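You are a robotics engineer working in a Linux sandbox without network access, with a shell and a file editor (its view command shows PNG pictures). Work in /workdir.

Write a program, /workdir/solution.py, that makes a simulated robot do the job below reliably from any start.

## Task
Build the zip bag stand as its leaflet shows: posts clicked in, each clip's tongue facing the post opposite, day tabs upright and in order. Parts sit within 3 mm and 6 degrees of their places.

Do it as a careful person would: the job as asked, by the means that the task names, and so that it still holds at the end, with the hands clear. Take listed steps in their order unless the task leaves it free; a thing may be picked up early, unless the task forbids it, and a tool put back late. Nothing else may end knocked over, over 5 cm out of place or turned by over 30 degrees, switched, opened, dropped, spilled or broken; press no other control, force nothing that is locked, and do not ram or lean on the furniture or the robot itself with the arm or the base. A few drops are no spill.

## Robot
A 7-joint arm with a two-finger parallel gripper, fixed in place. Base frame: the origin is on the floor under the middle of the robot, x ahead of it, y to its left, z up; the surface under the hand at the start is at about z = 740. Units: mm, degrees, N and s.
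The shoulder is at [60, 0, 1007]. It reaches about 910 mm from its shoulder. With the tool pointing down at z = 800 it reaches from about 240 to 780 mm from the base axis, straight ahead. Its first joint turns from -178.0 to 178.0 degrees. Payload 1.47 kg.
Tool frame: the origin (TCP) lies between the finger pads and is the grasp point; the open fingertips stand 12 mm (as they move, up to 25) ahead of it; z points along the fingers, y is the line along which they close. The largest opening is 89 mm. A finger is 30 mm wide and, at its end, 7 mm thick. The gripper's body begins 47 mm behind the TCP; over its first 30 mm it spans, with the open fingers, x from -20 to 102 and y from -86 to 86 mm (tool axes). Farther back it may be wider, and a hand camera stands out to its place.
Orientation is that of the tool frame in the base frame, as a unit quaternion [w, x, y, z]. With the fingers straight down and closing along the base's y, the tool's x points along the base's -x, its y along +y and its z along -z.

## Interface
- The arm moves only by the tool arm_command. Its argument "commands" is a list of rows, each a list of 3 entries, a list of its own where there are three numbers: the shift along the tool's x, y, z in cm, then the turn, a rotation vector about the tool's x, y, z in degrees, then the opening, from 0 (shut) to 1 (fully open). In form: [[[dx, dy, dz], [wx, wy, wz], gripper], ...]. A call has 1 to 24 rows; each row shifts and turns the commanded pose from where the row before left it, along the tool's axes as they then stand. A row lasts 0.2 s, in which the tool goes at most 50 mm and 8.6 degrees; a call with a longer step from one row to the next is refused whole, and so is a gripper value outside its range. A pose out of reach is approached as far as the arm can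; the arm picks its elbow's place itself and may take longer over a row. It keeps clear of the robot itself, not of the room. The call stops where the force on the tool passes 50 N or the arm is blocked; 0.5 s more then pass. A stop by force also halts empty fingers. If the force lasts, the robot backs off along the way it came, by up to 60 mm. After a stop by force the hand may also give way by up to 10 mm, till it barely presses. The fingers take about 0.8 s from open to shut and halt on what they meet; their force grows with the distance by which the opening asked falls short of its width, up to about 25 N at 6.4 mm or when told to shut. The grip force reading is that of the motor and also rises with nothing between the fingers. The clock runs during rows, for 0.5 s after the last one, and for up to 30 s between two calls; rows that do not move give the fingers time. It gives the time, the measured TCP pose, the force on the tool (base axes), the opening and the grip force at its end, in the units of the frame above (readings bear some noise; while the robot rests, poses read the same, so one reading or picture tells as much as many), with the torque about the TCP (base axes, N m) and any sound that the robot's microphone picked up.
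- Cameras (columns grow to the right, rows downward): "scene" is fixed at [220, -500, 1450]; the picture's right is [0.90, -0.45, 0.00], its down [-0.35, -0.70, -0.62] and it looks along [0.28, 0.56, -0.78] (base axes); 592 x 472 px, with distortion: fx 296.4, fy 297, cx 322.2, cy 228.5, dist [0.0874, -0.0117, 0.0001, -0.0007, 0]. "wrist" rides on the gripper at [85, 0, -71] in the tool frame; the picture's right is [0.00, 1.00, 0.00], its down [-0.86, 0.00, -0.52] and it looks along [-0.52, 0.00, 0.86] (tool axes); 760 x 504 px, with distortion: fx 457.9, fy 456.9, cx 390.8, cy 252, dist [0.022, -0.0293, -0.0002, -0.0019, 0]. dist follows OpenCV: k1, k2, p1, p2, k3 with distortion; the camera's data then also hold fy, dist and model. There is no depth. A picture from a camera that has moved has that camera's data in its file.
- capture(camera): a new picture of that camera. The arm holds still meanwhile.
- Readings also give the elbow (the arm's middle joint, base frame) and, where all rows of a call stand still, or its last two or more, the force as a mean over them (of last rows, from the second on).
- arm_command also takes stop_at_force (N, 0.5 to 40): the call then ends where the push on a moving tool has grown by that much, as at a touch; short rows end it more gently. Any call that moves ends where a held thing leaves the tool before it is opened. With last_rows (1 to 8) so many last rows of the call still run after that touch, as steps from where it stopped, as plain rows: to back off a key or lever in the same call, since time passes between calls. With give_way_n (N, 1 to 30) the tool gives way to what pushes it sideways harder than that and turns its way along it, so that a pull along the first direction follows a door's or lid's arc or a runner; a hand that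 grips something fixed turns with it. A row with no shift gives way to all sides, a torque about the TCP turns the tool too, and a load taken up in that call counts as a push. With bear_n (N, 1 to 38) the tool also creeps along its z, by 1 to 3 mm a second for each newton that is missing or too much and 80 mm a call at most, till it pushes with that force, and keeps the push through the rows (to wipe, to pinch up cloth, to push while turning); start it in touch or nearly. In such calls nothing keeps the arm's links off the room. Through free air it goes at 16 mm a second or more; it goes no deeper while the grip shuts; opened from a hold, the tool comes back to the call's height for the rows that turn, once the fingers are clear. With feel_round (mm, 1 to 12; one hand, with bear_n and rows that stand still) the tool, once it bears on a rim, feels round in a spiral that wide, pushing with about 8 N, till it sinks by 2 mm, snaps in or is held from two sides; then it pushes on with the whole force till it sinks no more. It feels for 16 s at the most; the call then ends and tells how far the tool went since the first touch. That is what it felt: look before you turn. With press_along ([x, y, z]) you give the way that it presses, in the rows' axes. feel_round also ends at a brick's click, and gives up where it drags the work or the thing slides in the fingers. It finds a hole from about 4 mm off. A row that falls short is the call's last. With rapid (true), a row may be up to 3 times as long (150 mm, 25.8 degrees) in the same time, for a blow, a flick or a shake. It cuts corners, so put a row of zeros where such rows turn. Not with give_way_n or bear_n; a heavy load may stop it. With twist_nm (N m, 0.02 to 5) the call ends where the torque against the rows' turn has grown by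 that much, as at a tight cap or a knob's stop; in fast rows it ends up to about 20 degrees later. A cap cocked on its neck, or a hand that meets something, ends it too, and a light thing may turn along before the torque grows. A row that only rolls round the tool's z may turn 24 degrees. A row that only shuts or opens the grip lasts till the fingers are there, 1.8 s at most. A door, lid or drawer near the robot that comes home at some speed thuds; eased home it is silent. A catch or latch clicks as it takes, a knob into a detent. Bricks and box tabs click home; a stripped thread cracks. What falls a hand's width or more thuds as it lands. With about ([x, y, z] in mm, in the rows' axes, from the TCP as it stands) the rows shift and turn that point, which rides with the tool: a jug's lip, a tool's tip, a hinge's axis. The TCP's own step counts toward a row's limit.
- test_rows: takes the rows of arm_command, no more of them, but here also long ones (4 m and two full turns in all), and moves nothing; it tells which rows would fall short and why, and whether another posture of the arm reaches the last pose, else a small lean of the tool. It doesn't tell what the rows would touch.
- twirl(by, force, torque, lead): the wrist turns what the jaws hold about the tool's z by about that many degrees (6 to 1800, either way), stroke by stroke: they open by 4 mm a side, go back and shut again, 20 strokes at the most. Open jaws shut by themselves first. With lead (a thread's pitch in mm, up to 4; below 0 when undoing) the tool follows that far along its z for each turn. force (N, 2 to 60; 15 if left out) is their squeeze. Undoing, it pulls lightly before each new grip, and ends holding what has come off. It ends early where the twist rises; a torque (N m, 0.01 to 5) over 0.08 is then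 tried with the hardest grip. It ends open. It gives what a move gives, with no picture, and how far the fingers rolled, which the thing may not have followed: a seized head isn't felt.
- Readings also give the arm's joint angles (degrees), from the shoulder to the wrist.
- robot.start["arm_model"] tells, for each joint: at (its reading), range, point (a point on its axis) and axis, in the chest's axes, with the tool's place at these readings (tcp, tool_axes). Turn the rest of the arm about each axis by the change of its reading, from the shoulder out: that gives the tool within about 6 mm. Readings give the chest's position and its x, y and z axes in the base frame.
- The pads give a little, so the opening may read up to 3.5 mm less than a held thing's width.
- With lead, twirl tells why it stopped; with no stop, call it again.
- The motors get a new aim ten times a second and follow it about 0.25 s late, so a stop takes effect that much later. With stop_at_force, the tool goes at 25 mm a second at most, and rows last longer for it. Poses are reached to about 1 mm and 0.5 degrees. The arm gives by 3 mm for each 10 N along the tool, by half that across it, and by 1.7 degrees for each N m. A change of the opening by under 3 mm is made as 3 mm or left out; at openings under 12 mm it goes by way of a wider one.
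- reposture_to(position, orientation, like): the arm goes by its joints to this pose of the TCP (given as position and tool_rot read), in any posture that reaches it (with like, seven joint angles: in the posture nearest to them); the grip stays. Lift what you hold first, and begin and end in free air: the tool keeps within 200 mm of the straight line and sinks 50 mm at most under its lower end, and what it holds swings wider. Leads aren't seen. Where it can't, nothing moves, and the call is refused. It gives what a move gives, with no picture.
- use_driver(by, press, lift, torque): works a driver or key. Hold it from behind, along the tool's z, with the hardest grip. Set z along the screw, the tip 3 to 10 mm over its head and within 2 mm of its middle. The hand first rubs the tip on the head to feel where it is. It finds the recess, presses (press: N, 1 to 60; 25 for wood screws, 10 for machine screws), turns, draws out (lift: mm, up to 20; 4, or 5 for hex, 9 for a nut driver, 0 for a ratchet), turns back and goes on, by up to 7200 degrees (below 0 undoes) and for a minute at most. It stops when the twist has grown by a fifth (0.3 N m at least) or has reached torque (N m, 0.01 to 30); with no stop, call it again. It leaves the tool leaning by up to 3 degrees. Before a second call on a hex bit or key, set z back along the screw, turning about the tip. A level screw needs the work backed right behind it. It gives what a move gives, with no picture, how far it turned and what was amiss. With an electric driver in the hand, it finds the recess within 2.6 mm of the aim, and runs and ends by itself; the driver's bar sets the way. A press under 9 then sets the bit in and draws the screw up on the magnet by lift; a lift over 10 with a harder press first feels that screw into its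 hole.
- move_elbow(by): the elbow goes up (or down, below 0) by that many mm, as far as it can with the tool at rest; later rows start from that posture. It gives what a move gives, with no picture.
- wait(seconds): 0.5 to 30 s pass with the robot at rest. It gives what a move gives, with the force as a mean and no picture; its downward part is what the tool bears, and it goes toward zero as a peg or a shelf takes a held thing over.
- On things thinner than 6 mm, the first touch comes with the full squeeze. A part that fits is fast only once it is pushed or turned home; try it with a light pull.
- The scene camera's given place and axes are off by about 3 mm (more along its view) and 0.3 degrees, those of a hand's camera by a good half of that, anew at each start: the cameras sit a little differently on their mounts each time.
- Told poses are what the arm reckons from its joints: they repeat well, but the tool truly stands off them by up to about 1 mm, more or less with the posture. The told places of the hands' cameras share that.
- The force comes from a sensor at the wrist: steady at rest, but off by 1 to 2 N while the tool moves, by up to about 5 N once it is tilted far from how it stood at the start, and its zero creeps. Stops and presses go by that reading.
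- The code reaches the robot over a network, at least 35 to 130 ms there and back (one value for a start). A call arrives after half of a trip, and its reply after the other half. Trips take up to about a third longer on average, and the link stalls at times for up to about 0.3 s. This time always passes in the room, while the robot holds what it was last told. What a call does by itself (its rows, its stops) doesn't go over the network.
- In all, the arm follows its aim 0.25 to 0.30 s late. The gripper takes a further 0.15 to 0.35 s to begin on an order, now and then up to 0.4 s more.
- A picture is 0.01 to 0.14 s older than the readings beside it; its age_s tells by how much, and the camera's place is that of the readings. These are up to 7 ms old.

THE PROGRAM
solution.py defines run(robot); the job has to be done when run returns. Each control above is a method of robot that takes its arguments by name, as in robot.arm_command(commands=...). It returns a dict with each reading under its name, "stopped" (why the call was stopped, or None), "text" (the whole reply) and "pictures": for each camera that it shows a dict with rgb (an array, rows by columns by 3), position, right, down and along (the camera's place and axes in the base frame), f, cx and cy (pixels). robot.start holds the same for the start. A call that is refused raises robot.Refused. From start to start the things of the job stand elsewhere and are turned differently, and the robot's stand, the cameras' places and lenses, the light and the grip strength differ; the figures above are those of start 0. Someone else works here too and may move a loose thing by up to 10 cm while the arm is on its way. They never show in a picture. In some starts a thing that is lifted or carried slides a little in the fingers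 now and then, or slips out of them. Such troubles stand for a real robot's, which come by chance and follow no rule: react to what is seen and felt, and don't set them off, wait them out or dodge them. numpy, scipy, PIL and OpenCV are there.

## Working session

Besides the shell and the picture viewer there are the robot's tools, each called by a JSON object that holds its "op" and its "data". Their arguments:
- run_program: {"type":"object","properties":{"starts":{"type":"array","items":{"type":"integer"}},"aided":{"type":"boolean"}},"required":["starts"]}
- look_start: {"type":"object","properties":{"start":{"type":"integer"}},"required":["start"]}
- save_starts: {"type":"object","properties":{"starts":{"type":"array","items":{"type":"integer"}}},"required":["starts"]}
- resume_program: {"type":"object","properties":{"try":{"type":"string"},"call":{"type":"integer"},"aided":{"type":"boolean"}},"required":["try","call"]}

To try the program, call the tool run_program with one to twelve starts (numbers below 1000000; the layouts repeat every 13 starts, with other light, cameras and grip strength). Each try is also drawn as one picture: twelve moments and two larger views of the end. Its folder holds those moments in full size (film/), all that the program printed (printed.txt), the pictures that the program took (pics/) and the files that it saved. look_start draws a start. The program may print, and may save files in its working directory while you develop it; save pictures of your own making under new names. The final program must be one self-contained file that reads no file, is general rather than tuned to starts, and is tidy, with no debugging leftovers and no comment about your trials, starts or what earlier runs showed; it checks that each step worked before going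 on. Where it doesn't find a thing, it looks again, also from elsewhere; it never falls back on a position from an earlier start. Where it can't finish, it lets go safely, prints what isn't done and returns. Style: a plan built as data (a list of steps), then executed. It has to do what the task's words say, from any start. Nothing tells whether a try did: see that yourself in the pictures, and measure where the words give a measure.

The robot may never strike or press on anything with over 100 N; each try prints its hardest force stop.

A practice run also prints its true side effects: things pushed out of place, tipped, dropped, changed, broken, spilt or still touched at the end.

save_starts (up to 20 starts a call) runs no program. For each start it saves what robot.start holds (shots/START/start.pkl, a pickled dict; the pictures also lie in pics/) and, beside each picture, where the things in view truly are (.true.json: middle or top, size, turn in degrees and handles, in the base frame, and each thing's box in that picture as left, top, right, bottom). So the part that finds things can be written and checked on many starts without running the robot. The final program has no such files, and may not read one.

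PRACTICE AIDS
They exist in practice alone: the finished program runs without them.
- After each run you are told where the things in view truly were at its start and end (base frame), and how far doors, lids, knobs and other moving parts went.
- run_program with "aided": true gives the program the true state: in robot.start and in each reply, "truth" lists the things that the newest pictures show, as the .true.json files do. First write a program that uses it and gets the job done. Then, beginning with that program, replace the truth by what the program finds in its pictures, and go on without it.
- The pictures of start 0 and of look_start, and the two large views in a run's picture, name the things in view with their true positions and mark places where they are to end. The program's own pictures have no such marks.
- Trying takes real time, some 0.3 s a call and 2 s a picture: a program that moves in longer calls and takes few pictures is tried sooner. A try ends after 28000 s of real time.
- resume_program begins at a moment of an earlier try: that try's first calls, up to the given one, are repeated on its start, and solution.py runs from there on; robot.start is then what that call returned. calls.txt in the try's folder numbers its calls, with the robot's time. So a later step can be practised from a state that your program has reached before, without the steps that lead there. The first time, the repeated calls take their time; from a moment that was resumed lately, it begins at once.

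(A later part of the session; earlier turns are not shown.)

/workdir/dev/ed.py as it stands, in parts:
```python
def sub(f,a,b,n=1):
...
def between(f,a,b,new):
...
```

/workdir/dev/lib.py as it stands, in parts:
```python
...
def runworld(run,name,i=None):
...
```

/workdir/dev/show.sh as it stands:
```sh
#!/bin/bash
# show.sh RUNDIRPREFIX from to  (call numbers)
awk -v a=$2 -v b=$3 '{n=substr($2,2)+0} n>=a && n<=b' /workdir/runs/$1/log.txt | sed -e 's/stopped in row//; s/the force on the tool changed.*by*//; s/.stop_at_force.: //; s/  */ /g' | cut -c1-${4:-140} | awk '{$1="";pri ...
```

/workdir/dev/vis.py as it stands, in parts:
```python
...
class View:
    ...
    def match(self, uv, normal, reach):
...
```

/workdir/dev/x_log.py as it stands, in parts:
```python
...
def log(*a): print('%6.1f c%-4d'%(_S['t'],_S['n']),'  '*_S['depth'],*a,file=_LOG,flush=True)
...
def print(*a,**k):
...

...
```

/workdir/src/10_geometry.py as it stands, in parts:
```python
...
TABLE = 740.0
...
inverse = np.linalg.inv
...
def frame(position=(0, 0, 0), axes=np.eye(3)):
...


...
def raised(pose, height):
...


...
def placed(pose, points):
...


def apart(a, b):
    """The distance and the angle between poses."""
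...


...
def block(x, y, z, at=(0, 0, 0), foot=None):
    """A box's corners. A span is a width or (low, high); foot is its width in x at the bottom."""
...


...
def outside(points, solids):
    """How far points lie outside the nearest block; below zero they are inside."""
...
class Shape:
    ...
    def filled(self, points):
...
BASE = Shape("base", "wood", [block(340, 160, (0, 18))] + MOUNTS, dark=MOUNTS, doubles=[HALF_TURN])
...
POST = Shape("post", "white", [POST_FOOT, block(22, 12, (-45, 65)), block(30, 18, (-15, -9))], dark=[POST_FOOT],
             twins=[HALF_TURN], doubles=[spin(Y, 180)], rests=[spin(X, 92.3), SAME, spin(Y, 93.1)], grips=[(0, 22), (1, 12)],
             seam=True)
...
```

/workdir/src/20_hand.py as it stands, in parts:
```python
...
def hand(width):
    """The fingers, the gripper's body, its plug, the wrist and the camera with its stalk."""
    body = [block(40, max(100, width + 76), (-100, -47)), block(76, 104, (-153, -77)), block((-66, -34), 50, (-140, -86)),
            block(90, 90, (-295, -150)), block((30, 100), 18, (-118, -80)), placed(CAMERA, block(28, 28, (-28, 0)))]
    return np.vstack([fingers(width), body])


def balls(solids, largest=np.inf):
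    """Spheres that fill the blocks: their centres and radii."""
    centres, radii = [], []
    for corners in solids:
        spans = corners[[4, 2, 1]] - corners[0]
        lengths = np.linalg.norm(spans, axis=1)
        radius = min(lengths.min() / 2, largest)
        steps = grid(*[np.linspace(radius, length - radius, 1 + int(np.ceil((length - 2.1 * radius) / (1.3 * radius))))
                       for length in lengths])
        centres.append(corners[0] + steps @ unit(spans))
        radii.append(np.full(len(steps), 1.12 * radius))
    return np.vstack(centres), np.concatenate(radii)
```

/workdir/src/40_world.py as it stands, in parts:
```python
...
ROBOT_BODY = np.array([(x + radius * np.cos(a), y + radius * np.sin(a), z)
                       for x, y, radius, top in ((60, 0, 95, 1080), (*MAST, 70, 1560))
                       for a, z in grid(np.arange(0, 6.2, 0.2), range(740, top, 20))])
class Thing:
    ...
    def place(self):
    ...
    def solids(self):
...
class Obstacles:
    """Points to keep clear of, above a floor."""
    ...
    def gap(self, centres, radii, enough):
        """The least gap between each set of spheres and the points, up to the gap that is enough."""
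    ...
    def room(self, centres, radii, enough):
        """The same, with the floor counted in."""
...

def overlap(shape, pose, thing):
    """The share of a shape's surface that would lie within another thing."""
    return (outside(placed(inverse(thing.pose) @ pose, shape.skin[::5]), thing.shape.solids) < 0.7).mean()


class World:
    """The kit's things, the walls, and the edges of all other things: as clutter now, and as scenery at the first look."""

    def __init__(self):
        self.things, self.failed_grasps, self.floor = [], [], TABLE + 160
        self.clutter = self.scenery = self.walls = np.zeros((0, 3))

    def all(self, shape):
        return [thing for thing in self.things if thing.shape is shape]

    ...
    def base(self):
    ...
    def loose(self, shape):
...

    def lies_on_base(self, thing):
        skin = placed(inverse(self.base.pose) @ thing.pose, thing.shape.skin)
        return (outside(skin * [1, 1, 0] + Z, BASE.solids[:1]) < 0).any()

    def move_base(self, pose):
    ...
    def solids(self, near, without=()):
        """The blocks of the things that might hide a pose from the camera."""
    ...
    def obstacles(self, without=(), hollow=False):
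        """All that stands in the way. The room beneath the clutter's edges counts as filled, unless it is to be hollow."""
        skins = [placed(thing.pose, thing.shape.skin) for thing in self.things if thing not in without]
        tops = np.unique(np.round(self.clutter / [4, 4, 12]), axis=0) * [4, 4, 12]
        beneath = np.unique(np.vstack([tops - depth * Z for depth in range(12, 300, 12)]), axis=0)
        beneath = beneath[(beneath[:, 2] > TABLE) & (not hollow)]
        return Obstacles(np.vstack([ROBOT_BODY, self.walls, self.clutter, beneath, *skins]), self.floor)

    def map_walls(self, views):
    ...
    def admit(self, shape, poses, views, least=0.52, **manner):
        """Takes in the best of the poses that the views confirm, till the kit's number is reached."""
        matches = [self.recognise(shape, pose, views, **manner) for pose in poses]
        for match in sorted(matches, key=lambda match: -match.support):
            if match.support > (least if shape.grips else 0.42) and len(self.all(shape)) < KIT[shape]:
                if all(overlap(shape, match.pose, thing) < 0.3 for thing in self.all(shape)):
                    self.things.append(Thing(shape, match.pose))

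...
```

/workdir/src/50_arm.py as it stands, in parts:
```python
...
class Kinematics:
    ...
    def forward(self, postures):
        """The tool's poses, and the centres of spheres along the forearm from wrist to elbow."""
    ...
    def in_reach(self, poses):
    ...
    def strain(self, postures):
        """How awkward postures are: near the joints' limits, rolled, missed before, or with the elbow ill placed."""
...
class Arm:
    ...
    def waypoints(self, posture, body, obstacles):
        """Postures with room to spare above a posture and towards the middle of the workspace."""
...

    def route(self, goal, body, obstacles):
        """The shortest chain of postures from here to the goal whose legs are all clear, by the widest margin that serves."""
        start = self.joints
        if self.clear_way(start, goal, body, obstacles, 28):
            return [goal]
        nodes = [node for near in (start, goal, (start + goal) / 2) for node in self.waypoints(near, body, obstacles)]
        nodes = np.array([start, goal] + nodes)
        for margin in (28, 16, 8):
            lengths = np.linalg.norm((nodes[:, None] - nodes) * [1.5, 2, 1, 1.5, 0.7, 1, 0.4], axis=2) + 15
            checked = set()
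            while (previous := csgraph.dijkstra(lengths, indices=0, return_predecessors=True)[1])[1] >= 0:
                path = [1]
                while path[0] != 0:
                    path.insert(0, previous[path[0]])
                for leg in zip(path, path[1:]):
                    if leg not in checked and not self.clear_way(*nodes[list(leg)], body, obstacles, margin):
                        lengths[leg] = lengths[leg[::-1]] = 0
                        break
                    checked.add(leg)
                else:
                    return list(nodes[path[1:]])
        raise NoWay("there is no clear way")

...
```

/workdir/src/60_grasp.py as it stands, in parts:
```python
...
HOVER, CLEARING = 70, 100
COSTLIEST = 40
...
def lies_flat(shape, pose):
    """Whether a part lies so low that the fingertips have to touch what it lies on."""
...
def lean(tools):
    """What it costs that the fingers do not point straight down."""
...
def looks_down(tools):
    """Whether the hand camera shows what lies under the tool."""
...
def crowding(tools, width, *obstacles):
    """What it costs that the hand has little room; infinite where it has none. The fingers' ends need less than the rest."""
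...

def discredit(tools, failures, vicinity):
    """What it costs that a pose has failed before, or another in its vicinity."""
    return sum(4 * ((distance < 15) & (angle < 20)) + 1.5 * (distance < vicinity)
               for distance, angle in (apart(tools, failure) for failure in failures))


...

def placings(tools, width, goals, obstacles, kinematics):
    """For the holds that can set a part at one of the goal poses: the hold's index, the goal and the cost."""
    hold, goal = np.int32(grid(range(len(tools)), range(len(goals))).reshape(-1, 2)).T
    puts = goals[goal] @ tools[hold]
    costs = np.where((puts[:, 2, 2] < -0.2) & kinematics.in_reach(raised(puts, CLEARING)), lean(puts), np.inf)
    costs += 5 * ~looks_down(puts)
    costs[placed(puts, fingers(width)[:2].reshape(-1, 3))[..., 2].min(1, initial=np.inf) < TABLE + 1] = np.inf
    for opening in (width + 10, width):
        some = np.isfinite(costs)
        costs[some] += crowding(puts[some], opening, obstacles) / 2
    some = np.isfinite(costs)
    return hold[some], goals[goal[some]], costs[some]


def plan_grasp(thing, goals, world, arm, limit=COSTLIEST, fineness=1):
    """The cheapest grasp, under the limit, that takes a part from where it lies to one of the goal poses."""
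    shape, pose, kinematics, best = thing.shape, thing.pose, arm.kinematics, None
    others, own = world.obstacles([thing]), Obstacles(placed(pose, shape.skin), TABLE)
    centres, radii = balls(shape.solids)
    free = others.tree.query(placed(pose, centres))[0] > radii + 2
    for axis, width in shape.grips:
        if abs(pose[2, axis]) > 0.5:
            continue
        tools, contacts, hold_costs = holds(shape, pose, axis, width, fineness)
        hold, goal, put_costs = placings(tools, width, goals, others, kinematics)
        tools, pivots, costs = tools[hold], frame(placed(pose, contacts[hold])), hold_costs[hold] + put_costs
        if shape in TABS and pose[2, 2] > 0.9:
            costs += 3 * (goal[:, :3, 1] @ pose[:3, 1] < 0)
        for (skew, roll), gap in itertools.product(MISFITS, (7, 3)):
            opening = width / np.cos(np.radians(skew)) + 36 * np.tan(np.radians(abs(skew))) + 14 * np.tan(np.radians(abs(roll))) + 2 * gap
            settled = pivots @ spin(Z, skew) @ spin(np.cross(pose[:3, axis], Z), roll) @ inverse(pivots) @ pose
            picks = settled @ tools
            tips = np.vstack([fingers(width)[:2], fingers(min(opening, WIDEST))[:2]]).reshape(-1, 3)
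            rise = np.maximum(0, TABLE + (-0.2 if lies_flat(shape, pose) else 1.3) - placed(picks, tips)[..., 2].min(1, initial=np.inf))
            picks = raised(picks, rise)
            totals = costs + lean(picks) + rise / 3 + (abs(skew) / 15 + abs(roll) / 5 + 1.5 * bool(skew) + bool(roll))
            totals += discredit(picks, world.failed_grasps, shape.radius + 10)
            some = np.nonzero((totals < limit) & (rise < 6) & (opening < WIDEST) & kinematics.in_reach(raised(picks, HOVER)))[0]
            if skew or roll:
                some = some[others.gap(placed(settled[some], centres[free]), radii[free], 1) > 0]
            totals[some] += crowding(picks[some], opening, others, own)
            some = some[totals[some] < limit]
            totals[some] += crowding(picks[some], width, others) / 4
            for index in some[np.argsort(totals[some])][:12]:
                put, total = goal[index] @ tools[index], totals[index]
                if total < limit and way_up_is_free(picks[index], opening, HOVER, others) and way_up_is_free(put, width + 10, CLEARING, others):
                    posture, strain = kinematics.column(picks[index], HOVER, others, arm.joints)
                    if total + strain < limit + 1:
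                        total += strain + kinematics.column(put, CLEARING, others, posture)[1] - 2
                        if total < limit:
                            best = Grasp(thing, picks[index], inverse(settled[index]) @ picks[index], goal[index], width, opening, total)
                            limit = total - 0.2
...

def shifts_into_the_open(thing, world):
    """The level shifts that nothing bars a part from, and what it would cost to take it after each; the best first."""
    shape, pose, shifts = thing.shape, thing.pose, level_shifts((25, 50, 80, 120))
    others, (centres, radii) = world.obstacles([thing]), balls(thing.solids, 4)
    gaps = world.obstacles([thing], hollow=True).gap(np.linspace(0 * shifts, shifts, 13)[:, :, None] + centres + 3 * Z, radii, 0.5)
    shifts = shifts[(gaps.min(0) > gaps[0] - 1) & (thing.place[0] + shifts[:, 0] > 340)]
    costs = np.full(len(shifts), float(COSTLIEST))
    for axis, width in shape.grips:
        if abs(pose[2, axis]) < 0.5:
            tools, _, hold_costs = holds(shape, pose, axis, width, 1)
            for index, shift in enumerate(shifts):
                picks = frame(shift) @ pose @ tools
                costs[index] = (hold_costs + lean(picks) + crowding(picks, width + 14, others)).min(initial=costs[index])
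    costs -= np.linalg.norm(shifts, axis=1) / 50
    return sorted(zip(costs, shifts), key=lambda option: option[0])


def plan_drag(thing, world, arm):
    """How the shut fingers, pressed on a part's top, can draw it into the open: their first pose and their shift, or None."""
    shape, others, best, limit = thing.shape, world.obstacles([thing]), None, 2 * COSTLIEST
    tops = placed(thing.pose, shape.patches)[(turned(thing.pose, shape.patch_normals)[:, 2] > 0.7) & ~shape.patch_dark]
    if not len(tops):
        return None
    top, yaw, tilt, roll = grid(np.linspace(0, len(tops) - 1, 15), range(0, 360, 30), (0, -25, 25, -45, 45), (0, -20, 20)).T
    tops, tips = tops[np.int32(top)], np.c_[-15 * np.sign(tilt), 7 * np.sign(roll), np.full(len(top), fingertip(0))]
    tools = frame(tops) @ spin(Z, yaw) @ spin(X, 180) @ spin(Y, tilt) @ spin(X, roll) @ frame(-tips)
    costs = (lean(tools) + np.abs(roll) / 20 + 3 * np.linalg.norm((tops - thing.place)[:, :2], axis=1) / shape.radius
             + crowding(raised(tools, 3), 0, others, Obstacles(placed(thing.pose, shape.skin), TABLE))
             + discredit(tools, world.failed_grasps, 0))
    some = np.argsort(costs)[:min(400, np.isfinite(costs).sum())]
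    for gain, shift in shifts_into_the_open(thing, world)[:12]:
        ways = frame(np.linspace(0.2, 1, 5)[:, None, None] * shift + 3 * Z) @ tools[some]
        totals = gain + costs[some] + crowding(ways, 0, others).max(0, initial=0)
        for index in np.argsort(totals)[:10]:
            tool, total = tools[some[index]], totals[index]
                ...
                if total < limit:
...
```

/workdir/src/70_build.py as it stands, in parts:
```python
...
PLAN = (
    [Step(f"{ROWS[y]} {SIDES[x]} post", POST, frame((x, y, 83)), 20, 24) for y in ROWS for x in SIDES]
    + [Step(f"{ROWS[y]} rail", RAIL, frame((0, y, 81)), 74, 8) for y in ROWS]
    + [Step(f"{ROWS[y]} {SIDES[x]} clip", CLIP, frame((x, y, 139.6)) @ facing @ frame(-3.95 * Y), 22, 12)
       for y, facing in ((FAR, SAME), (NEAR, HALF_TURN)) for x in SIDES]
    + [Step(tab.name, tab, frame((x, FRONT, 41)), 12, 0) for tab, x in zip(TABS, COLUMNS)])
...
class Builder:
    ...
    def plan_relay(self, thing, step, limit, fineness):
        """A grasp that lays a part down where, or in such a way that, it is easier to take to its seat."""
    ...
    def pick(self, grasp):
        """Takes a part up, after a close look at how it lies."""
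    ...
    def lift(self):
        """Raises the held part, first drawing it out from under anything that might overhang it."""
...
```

View /workdir/tmp/a.png

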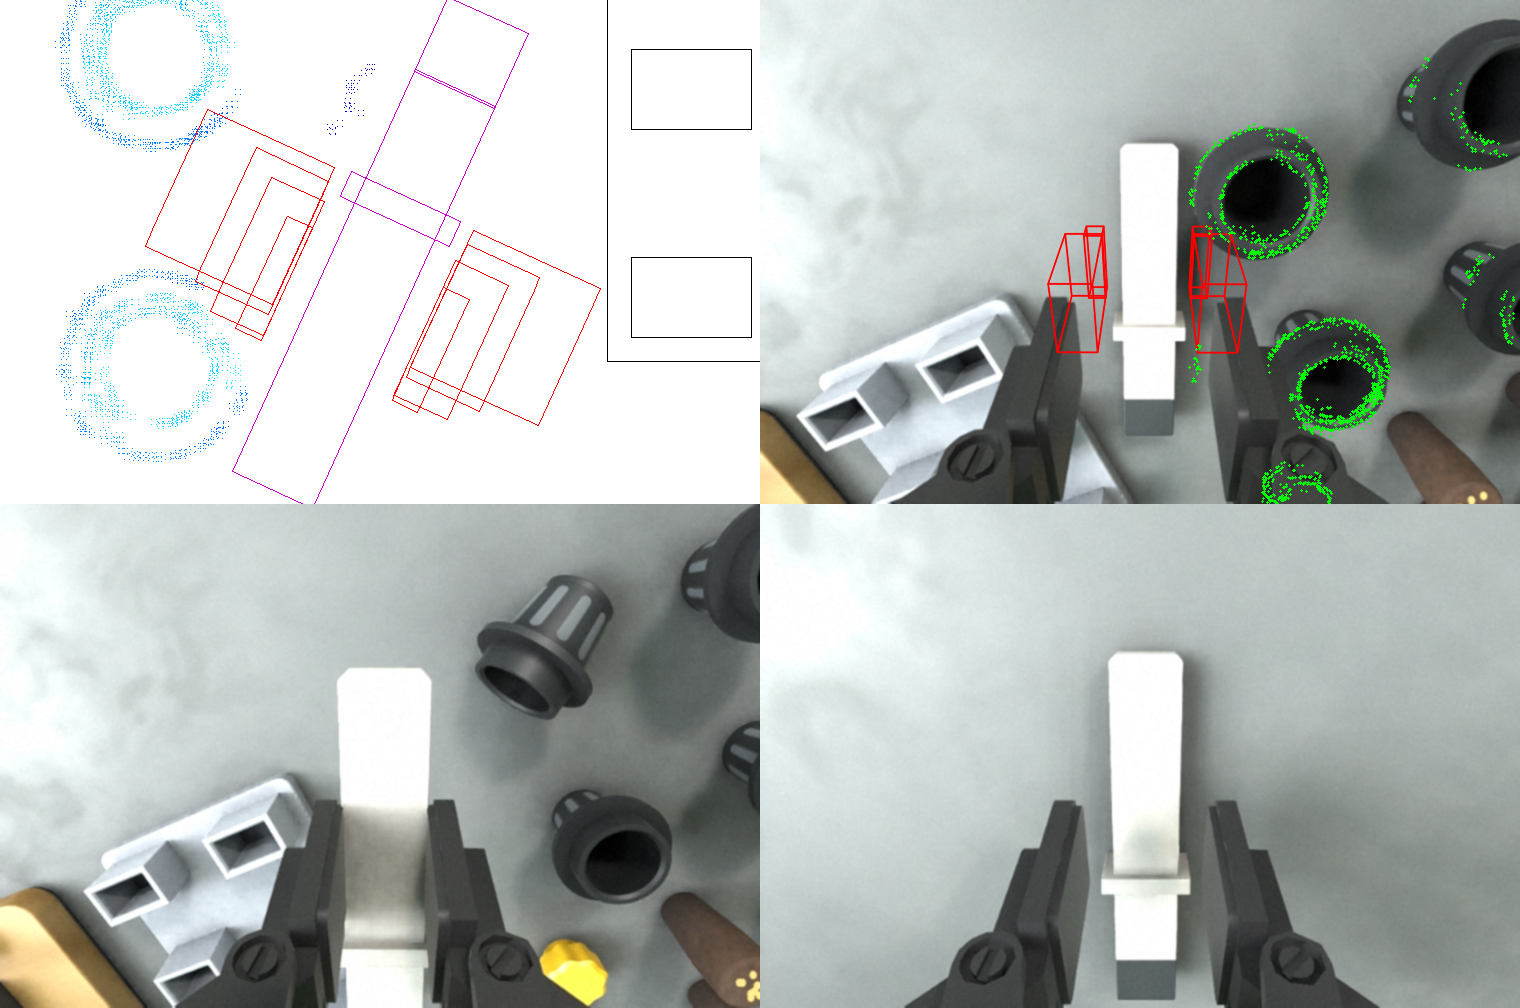

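```bash
cd /workdir/dev; cat > t47.py <<'E'
from lib import *
run='021_start32'
b=runworld(run,'front_left_post'); w=b.world
t=min(w.loose(POST),key=lambda t:np.linalg.norm(t.place[:2]-[539,211]))
g=b.plan_relay(t,PLAN[3],40,1)
c=w.clutter[np.linalg.norm(w.clutter[:,:2]-[510,262],axis=1)<32]
print(len(c),c.mean(0),np.percentile(c[:,2],[0,10,50,90,100]))
H=placed(g.pick,hand(g.opening))
for k in range(8):
    d=outside(c,H[k:k+1]); i=d.argmin(); print(k,d[i].round(1),c[i], placed(inverse(g.pick),c[i][None]))
print('post gap',cKDTree(placed(t.pose,POST.skin)[:,:2]).query(c[:,:2])[0].min())
arm=b.arm; arm.told_aim=g.pick; arm.errors=arm.errors*0; arm.opening=0; b.held,b.grip=t,inverse(g.hold)
mv=[]; arm.feel=lambda T,*a:(mv.append(T[:3,3]-g.pick[:3,3]),0)[1]; b.check_hold=lambda:0; b.lift(); print(mv)
print(balls(hand(0))[1][:40].round(1))
E
python3 t47.py; grep -nE "^ ?(259|26[0-5])\b" ../runs/021_start32/calls.txt | cut -c1-220
```

```text
436 [512.02 268.77 778.16] [765.15 771.44 780.56 783.54 792.13]
0 32.8 [499.61 245.21 771.46] [[37.2  14.75  6.6 ]]
1 11.6 [529.97 255.31 765.15] [[12.98 36.56  7.54]]
2 32.8 [499.61 245.21 771.46] [[37.2  14.75  6.6 ]]
3 4.1 [529.97 255.31 765.15] [[12.98 36.56  7.54]]
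4 33.8 [499.61 245.21 771.46] [[37.2  14.75  6.6 ]]
5 5.4 [525.9  258.28 783.54] [[21.84 37.52 -9.32]]
6 34.0 [502.49 244.13 774.52] [[34.88 14.96  2.94]]
7 14.4 [512.65 246.35 789.31] [[ 30.02  21.15 -13.34]]
post gap 3.8154160706280367
[array([0., 0., 3.]), array([  0., -20.,   0.]), array([ 0.,  0., 70.])]
[3.9 3.9 3.9 3.9 3.9 3.9 3.9 3.9 3.9 3.9 3.9 3.9 3.9 3.9 3.9 3.9 3.9 3.9 3.9 3.9 3.9 3.9 3.9 3.9 8.1 8.1 8.1 8.1 8.1 8.1 8.1 8.1 8.1 8.1 8.1 8.1 8.1 8.1 8.1 8.1]
259:259 490.4 s arm_command
260:260 491.6 s arm_command
261:261 493.7 s arm_command
262:262 497.4 s arm_command
263:263 497.4 s capture
264:264 499.3 s reposture_to
265:265 500.9 s reposture_to
```

```bash
cd /workdir/dev; ./show.sh 021_start20 652 716 130 | grep -vE "glide.*\{(8|5|10)\}$"; ./show.sh 021_start20 948 990 130 | grep -vE "glide.*\{(8|5|10)\}$" | head -40; python3 - <<'E'
import json
for run in ('021_start20','021_start26','021_start16','020_start15','020_start23','020_start25'):
    last={}
    for c in map(json.loads,open(f'../runs/{run}/caps.jsonl')):
        for x in c['truth'] or []:
            if 'day' in x['name'] and 515<x['centre'][0]<535 and 779<x['centre'][2]<783:
                k=x['name'][:6]
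                if last.get(k)!=x['tilt']: print(run,c['pic'],k,x['centre'],x['tilt'])
                last[k]=x['tilt']
E
```

```text
 c652 is_seated -> MON tab True sup 0.86 d[0.35, 0.57, -0.6] r[-0.0, -0.0, 0.1]
 c652 do ======== TUE tab cpu 198 rss 328
 c652 choose -> direct at [772. 196. 770.] cost 3.3 tilt 29/30 open 59/45
 c652 pick
 c654 grip -> 59.0: 58.7 F[-0.6 0.2 -0.2]
 c657 recognise -> pic 162 TUE tab sup 0.91 d[-0.84, -0.89, -0.13] r[0.0, -0.0, -0.1]
 c659 glide -> short [-0.1 -1. -1.5] F[-0.3 0.2 -0.4] w58.7 {4}
 c660 glide -> short [-0.4 -1. -1.4] F[-0.3 -0.1 -0.3] w58.7 {4}
 c661 grip -> 0.0: 44.9 F[-0.5 0. -0.3]
 c661 lift
 c663 measure_grip -> pic 163 sup 0.76 d[-2.44, 0.08, 3.18] r[-0.0, -0.0, 0.0]
 c663 seat
 c663 line_up
 c667 glide -> short [ 0.2 0.1 -0.4] F[ 0.1 0.3 -0.6] w44.9 {4}
 c668 measure_grip -> pic 164 sup 0.85 d[0.95, 0.06, -0.96] r[0.0, -0.0, -0.0]
 c668 locate_base -> sup 0.87 d[0.12, 0.12, 0.22] r[0.0, -0.0, -0.1]
 c669 glide -> short [-0.3 -1.1 -0.2] F[-0.1 0.3 -0.7] w44.9 {4}
 c671 glide -> short [-1.1 -0.5 -2.2] F[0.4 0. 0.4] w44.9 {1.5} STOP 8:
 c671 release
 c672 grip -> 55.0: 54.8 F[-0.4 0.1 -0.3]
 c675 is_seated -> TUE tab True sup 0.81 d[1.85, -0.15, 0.99] r[-0.2, 0.9, 0.2]
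 c675 do ======== WED tab cpu 200 rss 328
 c675 choose -> direct at [696. 196. 769.] cost 2.6 tilt 30/30 open 59/45
 c675 pick
 c677 grip -> 59.0: 58.7 F[-0.2 0.1 -0.4]
 c680 recognise -> pic 166 WED tab sup 0.81 d[0.02, -1.09, 0.04] r[-0.0, 0.0, 0.1]
 c682 glide -> short [-1.7 -1.8 -2.2] F[-0.2 0.1 -0.2] w58.7 {4}
 c683 glide -> short [-2. -1.9 -1.4] F[-0.2 0.3 -0.1] w58.7 {4}
 c684 grip -> 0.0: 44.9 F[-0.3 0.4 0. ]
 c684 lift
 c686 measure_grip -> pic 167 sup 0.91 d[0.35, -0.13, 1.2] r[0.0, -0.0, -0.0]
 c686 seat
 c686 line_up
 c690 glide -> short [ 0. -0. -0.5] F[-0.2 0.4 -0.2] w44.9 {4}
 c691 measure_grip -> pic 168 sup 0.88 d[0.18, -0.03, -0.19] r[0.0, -0.0, -0.0]
 c691 locate_base -> sup 0.77 d[0.82, -0.08, 0.49] r[-0.0, 0.0, -0.0]
 c692 glide -> short [ 0.1 -0.4 -0.5] F[-0.2 0.1 -0.2] w44.9 {4}
 c694 glide -> short [ 0.1 -0.1 -1.9] F[0. 0.3 1. ] w44.9 {1.5} STOP 9:
 c694 release
 c695 grip -> 55.0: 54.8 F[-0.2 0.3 -0.2]
 c698 is_seated -> WED tab True sup 0.91 d[-0.9, -0.08, -0.38] r[-0.1, 0.2, -0.1]
 c698 inspect
 c700 grip -> 0.0: 0.0 F[-0.1 0.2 -0.6]
 c714 locate_base -> sup 0.70 d[-0.55, -0.05, -0.12] r[-0.0, 0.0, 0.1]
 c714 is_seated -> back left post True sup 0.68 d[0.17, 0.07, 0.41] r[-0.1, 0.0, 0.2]
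 c714 is_seated -> back middle post True sup 0.68 d[-0.07, -0.37, 0.19] r[0.3, -0.3, 0.7]
 c714 is_seated -> back right post True sup 0.79 d[-0.23, -0.19, 0.59] r[-0.2, -0.3, 0.1]
 c714 is_seated -> front left post True sup 0.81 d[0.1, 0.28, 0.71] r[-0.3, 0.3, 0.0]
 c714 is_seated -> front middle post True sup 0.76 d[-0.08, -0.07, 0.37] r[0.1, 0.1, 0.8]
 c714 is_seated -> front right post True sup 0.74 d[-0.44, 0.05, 0.49] r[-0.1, -0.4, 0.5]
 c714 is_seated -> back rail True sup 0.72 d[0.56, 0.57, -0.05] r[-0.3, -0.0, 0.1]
 c714 is_seated -> front rail True sup 0.73 d[-0.04, -0.68, -0.12] r[-0.1, -1.3, 0.3]
 c714 is_seated -> back left clip True sup 0.74 d[-0.06, -0.11, -0.31] r[0.7, -0.8, 1.6]
 c714 is_seated -> back middle clip True sup 0.80 d[0.11, -0.3, -0.26] r[0.4, -0.6, 0.5]
 c714 is_seated -> back right clip True sup 0.82 d[-0.04, -0.29, -0.06] r[0.2, -1.0, 0.1]
 c714 is_seated -> front left clip True sup 0.74 d[-0.42, 0.61, -0.38] r[0.2, -0.3, -0.3]
 c714 is_seated -> front middle clip True sup 0.76 d[-0.08, 0.19, 0.01] r[0.6, 2.1, 0.7]
 c714 is_seated -> front right clip True sup 0.83 d[0.01, 0.45, 0.06] r[0.4, 2.4, 0.2]
 c714 is_seated -> MON tab True sup 0.76 d[-0.32, 0.32, -0.26] r[-0.2, -0.4, -0.1]
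 c714 is_seated -> TUE tab False sup 0.65 d[1.58, -0.23, -0.15] r[-0.1, 6.1, 0.5]
 c714 is_seated -> WED tab True sup 0.85 d[-0.69, -0.15, -0.09] r[-0.1, 0.0, 0.1]
 c714 !! inspect SETBACK not in its seat: TUE tab
 c714 recover
 c716 glide -> short [-1.1 -1.1 -0.1] F[ 0.3 0.3 -0.5] w0.0 {12}
 c716 rescan [[428.0, -215.0], [758.0, 115.0]]
 c948 find_stray -> pic 270 at [531. -51. 802.] 12 views suspect | TUE tab [527.2 -49.9 781. ] t7 y-90 truth [527.0, -50.0,
 c948 rescan -> {}
 c948 do ======== TUE tab cpu 548 rss 698
 c948 choose -> direct at [527. -50. 781.] cost 8.5 tilt 23/30 open 59/45
 c948 pick
 c949 grip -> 59.0: 59.1 F[0.2 0.4 0. ]
 c952 recognise -> pic 271 TUE tab sup 0.91 d[0.09, -0.11, 0.02] r[0.0, 0.0, -0.1]
 c954 glide -> short [-1.3 -0.8 -1. ] F[-0.1 0.4 0. ] w59.1 {4}
 c955 glide -> short [-1.6 -0.2 -0.7] F[-0.4 0.7 0.2] w59.1 {4}
 c956 grip -> 0.0: 44.9 F[0. 0.4 0.4]
 c956 lift
 c958 measure_grip -> pic 272 sup 0.84 d[0.56, 0.22, 0.34] r[-0.0, 0.0, -0.0]
 c958 seat
 c958 line_up
 c962 glide -> short [ 2.5 -0.1 3.6] F[-2.6 0.7 -3.2] w44.9 {4}
 c963 measure_grip -> pic 273 sup 0.87 d[0.13, 0.03, -0.14] r[0.0, -0.0, 0.0]
 c963 locate_base -> sup 0.84 d[-2.44, -0.41, 0.36] r[0.0, -0.0, -0.1]
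 c964 glide -> short [-2.3 0.2 -4.8] F[ 0.2 -0.1 2. ] w44.9 {4}
 c966 glide -> short [-2.4 -0.7 -3.1] F[2.4 0.5 1. ] w44.9 {1.5}
 c966 release
 c967 grip -> 55.0: 54.8 F[-0.1 0.4 0.4]
 c970 is_seated -> TUE tab True sup 0.91 d[0.54, -0.46, 0.14] r[-0.0, -0.3, -0.2]
 c970 inspect
 c972 grip -> 0.0: 0.0 F[-0.3 0.6 0.3]
 c986 locate_base -> sup 0.71 d[2.32, 0.42, -0.2] r[-0.0, 0.0, -0.0]
 c986 is_seated -> back left post True sup 0.75 d[0.04, 0.15, 0.69] r[-0.1, 0.4, -0.4]
 c986 is_seated -> back middle post True sup 0.70 d[0.2, -0.46, 0.24] r[0.4, 0.0, -0.6]
 c986 is_seated -> back right post True sup 0.68 d[-0.38, -0.21, 0.82] r[-0.4, -0.7, 0.1]
 c986 is_seated -> front left post True sup 0.82 d[0.17, 0.29, 0.46] r[-0.1, 0.3, 0.2]
 c986 is_seated -> front middle post True sup 0.78 d[-0.11, -0.27, 0.12] r[0.1, 0.1, 0.6]
 c986 is_seated -> front right post True sup 0.70 d[-0.55, 0.02, 0.32] r[-0.0, -0.3, 0.4]
 c986 is_seated -> back rail True sup 0.74 d[0.59, 0.43, 0.28] r[-0.1, 0.3, 0.1]
 c986 is_seated -> front rail True sup 0.75 d[0.01, -0.77, -0.15] r[0.0, -1.8, 0.3]
 c986 is_seated -> back left clip True sup 0.77 d[0.01, -0.24, -0.37] r[0.5, -0.8, 1.1]
 c986 is_seated -> back middle clip True sup 0.75 d[0.3, -0.49, -0.03] r[-0.9, -1.1, 0.4]
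 c986 is_seated -> back right clip True sup 0.86 d[0.19, -0.48, -0.1] r[0.2, -1.2, 0.2]
 c986 is_seated -> front left clip True sup 0.77 d[-0.3, 0.63, -0.22] r[0.4, -0.6, -0.3]
 c986 is_seated -> front middle clip True sup 0.74 d[0.26, 0.1, -0.22] r[0.3, 3.3, 0.3]
 c986 is_seated -> front right clip True sup 0.84 d[0.17, 0.22, -0.36] r[-0.3, 2.2, 0.1]
 c986 is_seated -> MON tab True sup 0.92 d[-0.41, 0.28, -0.13] r[-0.5, -0.3, -0.2]
021_start20 161 yellow [525.0, 66.0, 781.0] 0
021_start20 165 red da [527.0, -50.0, 781.0] 6
021_start20 169 blue d [525.0, -164.0, 781.0] 0
021_start20 235 red da [527.0, -50.0, 781.0] 8
021_start20 274 red da [524.0, -50.0, 781.0] 3
021_start26 255 yellow [523.0, -35.0, 781.0] 8
021_start16 108 yellow [525.0, -134.0, 781.0] 0
021_start16 112 red da [525.0, -250.0, 781.0] 0
021_start16 116 blue d [526.0, -365.0, 781.0] 0
020_start15 102 yellow [523.0, -135.0, 781.0] 3
020_start15 106 red da [522.0, -249.0, 781.0] 0
020_start15 110 blue d [521.0, -364.0, 781.0] 0
020_start23 175 yellow [523.0, -35.0, 781.0] 8
020_start23 180 red da [524.0, -150.0, 781.0] 0
020_start23 184 blue d [524.0, -265.0, 781.0] 0
020_start23 207 yellow [525.0, -35.0, 781.0] 0
020_start25 180 yellow [524.0, 65.0, 781.0] 0
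020_start25 184 red da [526.0, -50.0, 781.0] 4
020_start25 188 blue d [524.0, -165.0, 781.0] 0
```

```bash
cd /workdir/dev; python3 - <<'E'
from lib import *
for run in ('021_start20','021_start26','021_start16','020_start15','020_start23','020_start25'):
    L=open(f'../runs/{run}/log.txt').read().split('\n')
    C={c['pic']:c for c in map(json.loads,open(f'../runs/{run}/caps.jsonl'))}
    import re
    name=None
    for l in L:
        m=re.search(r'======== (.*) cpu',l)
        if m: name=m.group(1)
        m=re.search(r'(recognise|measure_grip) -> pic (\d+)',l)
        if m and name and 'tab' in name:
            n=int(m.group(2)); col={'MON':'yellow','TUE':'red','WED':'blue'}[name[:3]]
            def tr(n):
                x=[x for x in C[n]['truth'] or [] if col+' day' in x['name']]
                return (x[0]['centre'],x[0]['tilt']) if x else None
            print(run,name[:3],m.group(1)[:4],n,tr(n), ('-> after',tr(n+1)) if m.group(1)[0]=='m' and tr(n) and tr(n)[0][2]<815 and tr(n)[0][0]<540 else '')
E
```

```text
021_start20 MON reco 158 ([735.0, 195.0, 769.0], 0) 
021_start20 MON meas 159 ([735.0, 195.0, 839.0], 0) 
021_start20 MON meas 160 ([522.0, 65.0, 804.0], 1) ('-> after', ([525.0, 66.0, 781.0], 0))
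021_start20 TUE reco 162 ([773.0, 195.0, 769.0], 0) 
021_start20 TUE meas 163 ([773.0, 196.0, 840.0], 0) 
021_start20 TUE meas 164 ([522.0, -50.0, 803.0], 1) ('-> after', ([527.0, -50.0, 781.0], 6))
021_start20 WED reco 166 ([697.0, 195.0, 769.0], 0) 
021_start20 WED meas 167 ([697.0, 196.0, 839.0], 0) 
021_start20 WED meas 168 ([523.0, -165.0, 803.0], 1) ('-> after', ([525.0, -164.0, 781.0], 0))
021_start20 TUE reco 271 ([527.0, -50.0, 781.0], 8) 
021_start20 TUE meas 272 ([527.0, -50.0, 850.0], 7) 
021_start20 TUE meas 273 ([522.0, -50.0, 802.0], 0) ('-> after', ([524.0, -50.0, 781.0], 3))
021_start26 MON reco 242 ([735.0, 95.0, 769.0], 0) 
021_start26 MON meas 243 ([736.0, 95.0, 840.0], 0) 
021_start26 MON meas 244 ([524.0, -34.0, 807.0], 1) ('-> after', ([473.0, -275.0, 1044.0], 60))
021_start26 MON meas 254 ([524.0, -34.0, 805.0], 1) ('-> after', ([523.0, -35.0, 781.0], 8))
021_start26 TUE reco 256 ([773.0, 95.0, 769.0], 0) 
021_start26 TUE meas 257 ([774.0, 95.0, 839.0], 0) 
021_start16 MON reco 105 ([735.0, -5.0, 769.0], 0) 
021_start16 MON meas 106 ([736.0, -4.0, 839.0], 1) 
021_start16 MON meas 107 ([523.0, -136.0, 804.0], 1) ('-> after', ([525.0, -134.0, 781.0], 0))
021_start16 TUE reco 109 ([773.0, -4.0, 769.0], 0) 
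021_start16 TUE meas 110 ([774.0, -4.0, 839.0], 0) 
021_start16 TUE meas 111 ([525.0, -250.0, 804.0], 1) ('-> after', ([525.0, -250.0, 781.0], 0))
021_start16 WED reco 113 ([698.0, -4.0, 769.0], 0) 
021_start16 WED meas 114 ([698.0, -3.0, 839.0], 0) 
021_start16 WED meas 115 ([524.0, -365.0, 805.0], 0) ('-> after', ([526.0, -365.0, 781.0], 0))
020_start15 MON reco 99 ([735.0, -5.0, 769.0], 0) 
020_start15 MON meas 100 ([735.0, -6.0, 839.0], 0) 
020_start15 MON meas 101 ([522.0, -134.0, 804.0], 0) ('-> after', ([523.0, -135.0, 781.0], 3))
020_start15 TUE reco 103 ([772.0, -5.0, 769.0], 0) 
020_start15 TUE meas 104 ([773.0, -5.0, 838.0], 0) 
020_start15 TUE meas 105 ([521.0, -250.0, 804.0], 1) ('-> after', ([522.0, -249.0, 781.0], 0))
020_start15 WED reco 107 ([696.0, -5.0, 769.0], 0) 
020_start15 WED meas 108 ([696.0, -5.0, 838.0], 0) 
020_start15 WED meas 109 ([519.0, -364.0, 804.0], 1) ('-> after', ([521.0, -364.0, 781.0], 0))
020_start23 MON reco 172 ([718.0, 98.0, 769.0], 0) 
020_start23 MON meas 173 ([718.0, 98.0, 839.0], 0) 
020_start23 MON meas 174 ([522.0, -34.0, 804.0], 1) ('-> after', ([523.0, -35.0, 781.0], 8))
020_start23 TUE reco 176 ([756.0, 101.0, 769.0], 0) 
020_start23 TUE meas 177 ([757.0, 102.0, 838.0], 0) 
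020_start23 TUE meas 178 ([522.0, -148.0, 804.0], 0) ('-> after', ([522.0, -148.0, 805.0], 0))
020_start23 TUE meas 179 ([522.0, -148.0, 805.0], 0) ('-> after', ([524.0, -150.0, 781.0], 0))
020_start23 WED reco 181 ([680.0, 95.0, 769.0], 0) 
020_start23 WED meas 182 ([679.0, 96.0, 839.0], 1) 
020_start23 WED meas 183 ([522.0, -264.0, 804.0], 0) ('-> after', ([524.0, -265.0, 781.0], 0))
020_start23 MON reco 204 ([523.0, -35.0, 781.0], 8) 
020_start23 MON meas 205 ([522.0, -35.0, 851.0], 7) 
020_start23 MON meas 206 ([524.0, -34.0, 803.0], 0) ('-> after', ([525.0, -35.0, 781.0], 0))
020_start25 MON reco 177 ([785.0, 187.0, 769.0], 0) 
020_start25 MON meas 178 ([785.0, 187.0, 837.0], 0) 
020_start25 MON meas 179 ([524.0, 65.0, 804.0], 0) ('-> after', ([524.0, 65.0, 781.0], 0))
020_start25 TUE reco 181 ([821.0, 199.0, 769.0], 0) 
020_start25 TUE meas 182 ([820.0, 201.0, 838.0], 1) 
020_start25 TUE meas 183 ([526.0, -48.0, 813.0], 4) ('-> after', ([526.0, -50.0, 781.0], 4))
020_start25 WED reco 185 ([749.0, 174.0, 769.0], 0) 
020_start25 WED meas 186 ([749.0, 174.0, 840.0], 0) 
020_start25 WED meas 187 ([523.0, -164.0, 803.0], 1) ('-> after', ([524.0, -165.0, 781.0], 0))
```

```bash
cd /workdir/dev; grep -E "=====|choose|SETB|INJ|find_stray|drag$" ../runs/021_start34/log.txt | awk '{n=substr($2,2)+0} n>=900' | sed 's/  */ /g' | cut -c1-190 | grep -v "=====" | head -24
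```

```text
1600.5 c907 find_stray -> pic 285 at [ 536. -454. 754.] 12 views doubted clip | clip [ 543.5 -454.1 753.3] t179 y-92 truth [542.0, -454.0, 753.0] t180 y-92.0 lacking []
1600.5 c907 choose -> direct at [ 687. -368. 754.] cost 2.0 tilt 0/0 open 43/29
1652.5 c928 choose -> RELAY at [ 298. -138. 754.] cost 1.3 tilt 15/15 open 43/29
1707.2 c951 choose -> direct at [380. -1. 753.] cost 2.5 tilt 60/30 open 43/29
1750.1 c973 choose -> RELAY at [ 543. -454. 753.] cost 2.1 tilt 31/60 open 43/29
1801.9 c995 choose -> direct at [381. -1. 753.] cost 3.2 tilt 60/30 open 43/29
1829.6 c1007 INJECT drop clip [ 447. -109. 896.]
1832.4 c1009 !! do SETBACK the clip slipped out
1886.1 c1047 find_stray -> pic 318 at [467. -61. 753.] 12 views doubted clip | clip [467.4 -60.8 753.8] t90 y-130 truth [467.0, -61.0, 753.0] t90 y-130.0 lacking []
1886.1 c1047 choose -> RELAY at [467. -61. 754.] cost 7.3 tilt 33/60 open 44/27
1958.2 c1066 choose -> direct at [380. 62. 754.] cost 4.7 tilt 60/30 open 41/27
2006.8 c1090 choose -> direct at [742. 87. 769.] cost 3.3 tilt 30/30 open 59/45
2030.5 c1101 INJECT drop MON tab [672. 49. 883.]
2033.3 c1103 !! do SETBACK the MON tab slipped out
2069.7 c1133 find_stray -> pic 341 at [651. -3. 742.] 12 views doubted MON tab | MON tab [663.2 46.1 746.9] t79 y77 truth [663.0, 46.0, 746.0] t78 y-102.0 lacking []
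2069.7 c1133 !! choose SETBACK no MON tab can be taken
2183.0 c1236 !! choose SETBACK no MON tab can be taken
2291.8 c1337 !! choose SETBACK no MON tab can be taken
2391.2 c1430 !! choose SETBACK no MON tab can be taken
```

```bash
cd /workdir; cp -r src tmp/src_v4; cd dev; cat ed.py; python3 - <<'E'
from ed import *
sub(H,"block(40, max(100, width + 76), (-100, -47))","block(40, max(102, width + 84), (-100, -47))")
between(H,'def balls(',None,'') if False else None
sub(H,'''"""Spheres that fill the blocks: their centres and radii."""
    centres, radii = [], []''','''"""Spheres that fill the blocks, and spheres of no size at their corners: the centres and radii."""
    centres, radii = [solids.reshape(-1, 3)], [np.zeros(8 * len(solids))]''')

# world: filled clutter, hazards, nearness to the base, no poses inside the base
sub(W,'''class World:
''','''def filled(points):
    """The points, and more that fill the room beneath them."""
    tops = np.unique(np.round(points / [4, 4, 12]), axis=0) * [4, 4, 12]
    beneath = np.unique(np.vstack([tops - depth * Z for depth in range(12, 300, 12)]), axis=0)
    return np.vstack([points, beneath[beneath[:, 2] > TABLE]])


class World:
''')
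sub(W,'''        tops = np.unique(np.round(self.clutter / [4, 4, 12]), axis=0) * [4, 4, 12]
        beneath = np.unique(np.vstack([tops - depth * Z for depth in range(12, 300, 12)]), axis=0)
        beneath = beneath[(beneath[:, 2] > TABLE) & (not hollow)]
        return Obstacles(np.vstack([ROBOT_BODY, self.walls, self.clutter, beneath, *skins]), self.floor)
''','''        return Obstacles(np.vstack([ROBOT_BODY, self.walls, self.clutter if hollow else filled(self.clutter), *skins]), self.floor)

    def hazards(self):
        """The clutter that is tall enough to be knocked over."""
        return Obstacles(filled(self.clutter[self.clutter[:, 2] > TABLE + 16]), TABLE)
''')
sub(W,'''    def lies_on_base(self, thing):
        skin = placed(inverse(self.base.pose) @ thing.pose, thing.shape.skin)
        return (outside(skin * [1, 1, 0] + Z, BASE.solids[:1]) < 0).any()
''','''    def lies_by_base(self, thing):
        skin = placed(inverse(self.base.pose) @ thing.pose, thing.shape.skin)
        return (outside(skin * [1, 1, 0], BASE.solids[:1]) < 35).any()
''')
sub(W,'''def overlap(shape, pose, thing):
    """The share of a shape's surface that would lie within another thing."""
    return (outside(placed(inverse(thing.pose) @ pose, shape.skin[::5]), thing.shape.solids) < 0.7).mean()
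''','''def overlap(shape, pose, thing, depth):
    """The share of a shape's surface that would lie that deep within another thing."""
    return (outside(placed(inverse(thing.pose) @ pose, shape.skin[::5]), thing.shape.solids) < -depth).mean()
''')
sub(W,'''                if all(overlap(shape, match.pose, thing) < 0.3 for thing in self.all(shape)):
''','''                if (all(overlap(shape, match.pose, thing, -0.7) < 0.3 for thing in self.all(shape))
                        and overlap(shape, match.pose, self.base, 1.5) < 0.35):
''')

# grasps
sub(P,'''def discredit(''','''def hazard(tools, width, hazards):
    """What it costs that the hand comes near things that it might knock over."""
    centres, radii = balls(hand(width))
    return ((10 - hazards.gap(placed(tools, centres), radii, 10)) / 2.8) ** 2


def discredit(''')
sub(P,'''def placings(tools, width, goals, obstacles, kinematics):
    """For the holds that can set a part at one of the goal poses: the hold's index, the goal and the cost."""
''','''def placings(tools, width, goals, obstacles, kinematics, tolls=0):
    """For the holds that can set a part at one of the goal poses: the hold's index, the goal and the cost with the goal's toll."""
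''')
sub(P,"    costs += 5 * ~looks_down(puts)\n","    costs += 5 * ~looks_down(puts) + np.broadcast_to(tolls, len(goals))[goal]\n")
sub(P,"def plan_grasp(thing, goals, world, arm, limit=COSTLIEST, fineness=1):\n    \"\"\"The cheapest grasp, under the limit, that takes a part from where it lies to one of the goal poses.\"\"\"",
'''def plan_grasp(thing, goals, world, arm, limit=COSTLIEST, fineness=1, tolls=0):
    """The cheapest grasp, under the limit, that takes a part from where it lies to one of the goal poses.

    The fingers may meet the part a little askew and turn it as they shut. Each failure nearby makes room count for more.
    """''')
sub(P,"others, own = world.obstacles([thing]), Obstacles(placed(pose, shape.skin), TABLE)\n    centres",
"others, hazards, own = world.obstacles([thing]), world.hazards(), Obstacles(placed(pose, shape.skin), TABLE)\n    wariness = 1 + sum(apart(pose, failure)[0] < shape.radius + 30 for failure in world.failed_grasps)\n    centres")
sub(P,"placings(tools, width, goals, others, kinematics)\n","placings(tools, width, goals, others, kinematics, tolls)\n")
sub(P,"rise = np.maximum(0, TABLE + (-0.2 if lies_flat(shape, pose) else 1.3) - placed(picks, tips)[..., 2].min(1, initial=np.inf))\n            picks = raised(picks, rise)",
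"slack = 3 if lies_flat(shape, pose) else 0\n            rise = np.maximum(0, TABLE + 1.3 - slack - placed(picks, tips)[..., 2].min(1, initial=np.inf))\n            picks = raised(picks, rise)")
sub(P,"(abs(skew) / 15 + abs(roll) / 5 + 1.5 * bool(skew) + bool(roll))","(skew / 15) ** 2 + abs(roll) / 5 + 1.5 * bool(skew) + bool(roll)")
sub(P,'''            totals[some] += crowding(picks[some], opening, others, own)
            some = some[totals[some] < limit]
            totals[some] += crowding(picks[some], width, others) / 4
''','''            totals[some] += wariness * crowding(raised(picks[some], slack), opening, others, own)
            some = some[totals[some] < limit]
            totals[some] += crowding(raised(picks[some], slack), width, others) / 4 + hazard(picks[some], opening, hazards)
''')
sub(P,"def shifts_into_the_open(thing, world):","def shifts_into_the_open(thing, world, kinematics):")
sub(P,"    others, (centres, radii) = world.obstacles([thing]), balls(thing.solids, 4)\n","    others, hazards, (centres, radii) = world.obstacles([thing]), world.hazards(), balls(thing.solids, 4)\n")
sub(P,'''                costs[index] = (hold_costs + lean(picks) + crowding(picks, width + 14, others)).min(initial=costs[index])
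''','''                totals = hold_costs + lean(picks) + crowding(raised(picks, 2), width + 14, others) + hazard(picks, width + 14, hazards)
                costs[index] = totals[kinematics.in_reach(raised(picks, HOVER))].min(initial=costs[index])
''')
sub(P,'''def plan_drag(thing, world, arm):''','''def plan_drag(thing, world, arm, limit):''')
sub(P,"shape, others, best, limit = thing.shape, world.obstacles([thing]), None, 2 * COSTLIEST","shape, others, hazards, best = thing.shape, world.obstacles([thing]), world.hazards(), None")
sub(P,'''             + discredit(tools, world.failed_grasps, 0))''','''             + discredit(tools, world.failed_grasps, 0) + np.where(arm.kinematics.in_reach(raised(tools, HOVER)), 0, np.inf))''')
sub(P,"shifts_into_the_open(thing, world)[:12]","shifts_into_the_open(thing, world, arm.kinematics)[:12]")
sub(P,'''        ways = frame(np.linspace(0.2, 1, 5)[:, None, None] * shift + 3 * Z) @ tools[some]
        totals = gain + costs[some] + crowding(ways, 0, others).max(0, initial=0)
''','''        ways = frame(np.linspace(0, 1, 7)[:, None, None] * shift + 3 * Z) @ tools[some]
        totals = gain + costs[some] + (crowding(ways, 0, others) + hazard(ways, 0, hazards)).max(0, initial=0)
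''')

# arm: scattered waypoints
sub(A,'''    def route(self, goal, body, obstacles):''','''    def detours(self, postures, body, obstacles):
        """Easy postures with room to spare, scattered round the given ones."""
        kinematics, chance = self.kinematics, np.random.default_rng(0)
        options = np.clip(chance.normal(np.repeat(postures, 120, 0), 18), kinematics.low, kinematics.high)
        options = options[(self.room(options, body, obstacles) > 28) & (kinematics.forward(options)[0][:, 2, 2] < -0.2)]
        return options[kinematics.strain(options) < 12][::4]

    def route(self, goal, body, obstacles):''')
sub(A,'''        nodes = [node for near in (start, goal, (start + goal) / 2) for node in self.waypoints(near, body, obstacles)]
        nodes = np.array([start, goal] + nodes)
        for margin in (28, 16, 8):
''','''        usual = [start, goal] + [node for near in (start, goal, (start + goal) / 2) for node in self.waypoints(near, body, obstacles)]
        for margin, roundabout in ((28, False), (16, False), (16, True), (8, True)):
            nodes = np.array(usual + list(self.detours(np.linspace(start, goal, 5), body, obstacles) if roundabout else []))
''')
E
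grep -n "def between" -A8 ed.py
```

```text
def sub(f,a,b,n=1):
    s=open(f).read(); assert s.count(a)>=1,(f,a); open(f,'w').write(s.replace(a,b,n))
def between(f,a,b,new):
    s=open(f).read(); i=s.index(a); j=s.index(b,i) if b else len(s); open(f,'w').write(s[:i]+new+s[j:])
G,H,V,W,A,P,B=['/workdir/src/%s.py'%n for n in '10_geometry 20_hand 30_vision 40_world 50_arm 60_grasp 70_build'.split()]
3:def between(f,a,b,new):
4-    s=open(f).read(); i=s.index(a); j=s.index(b,i) if b else len(s); open(f,'w').write(s[:i]+new+s[j:])
5-G,H,V,W,A,P,B=['/workdir/src/%s.py'%n for n in '10_geometry 20_hand 30_vision 40_world 50_arm 60_grasp 70_build'.split()]
```

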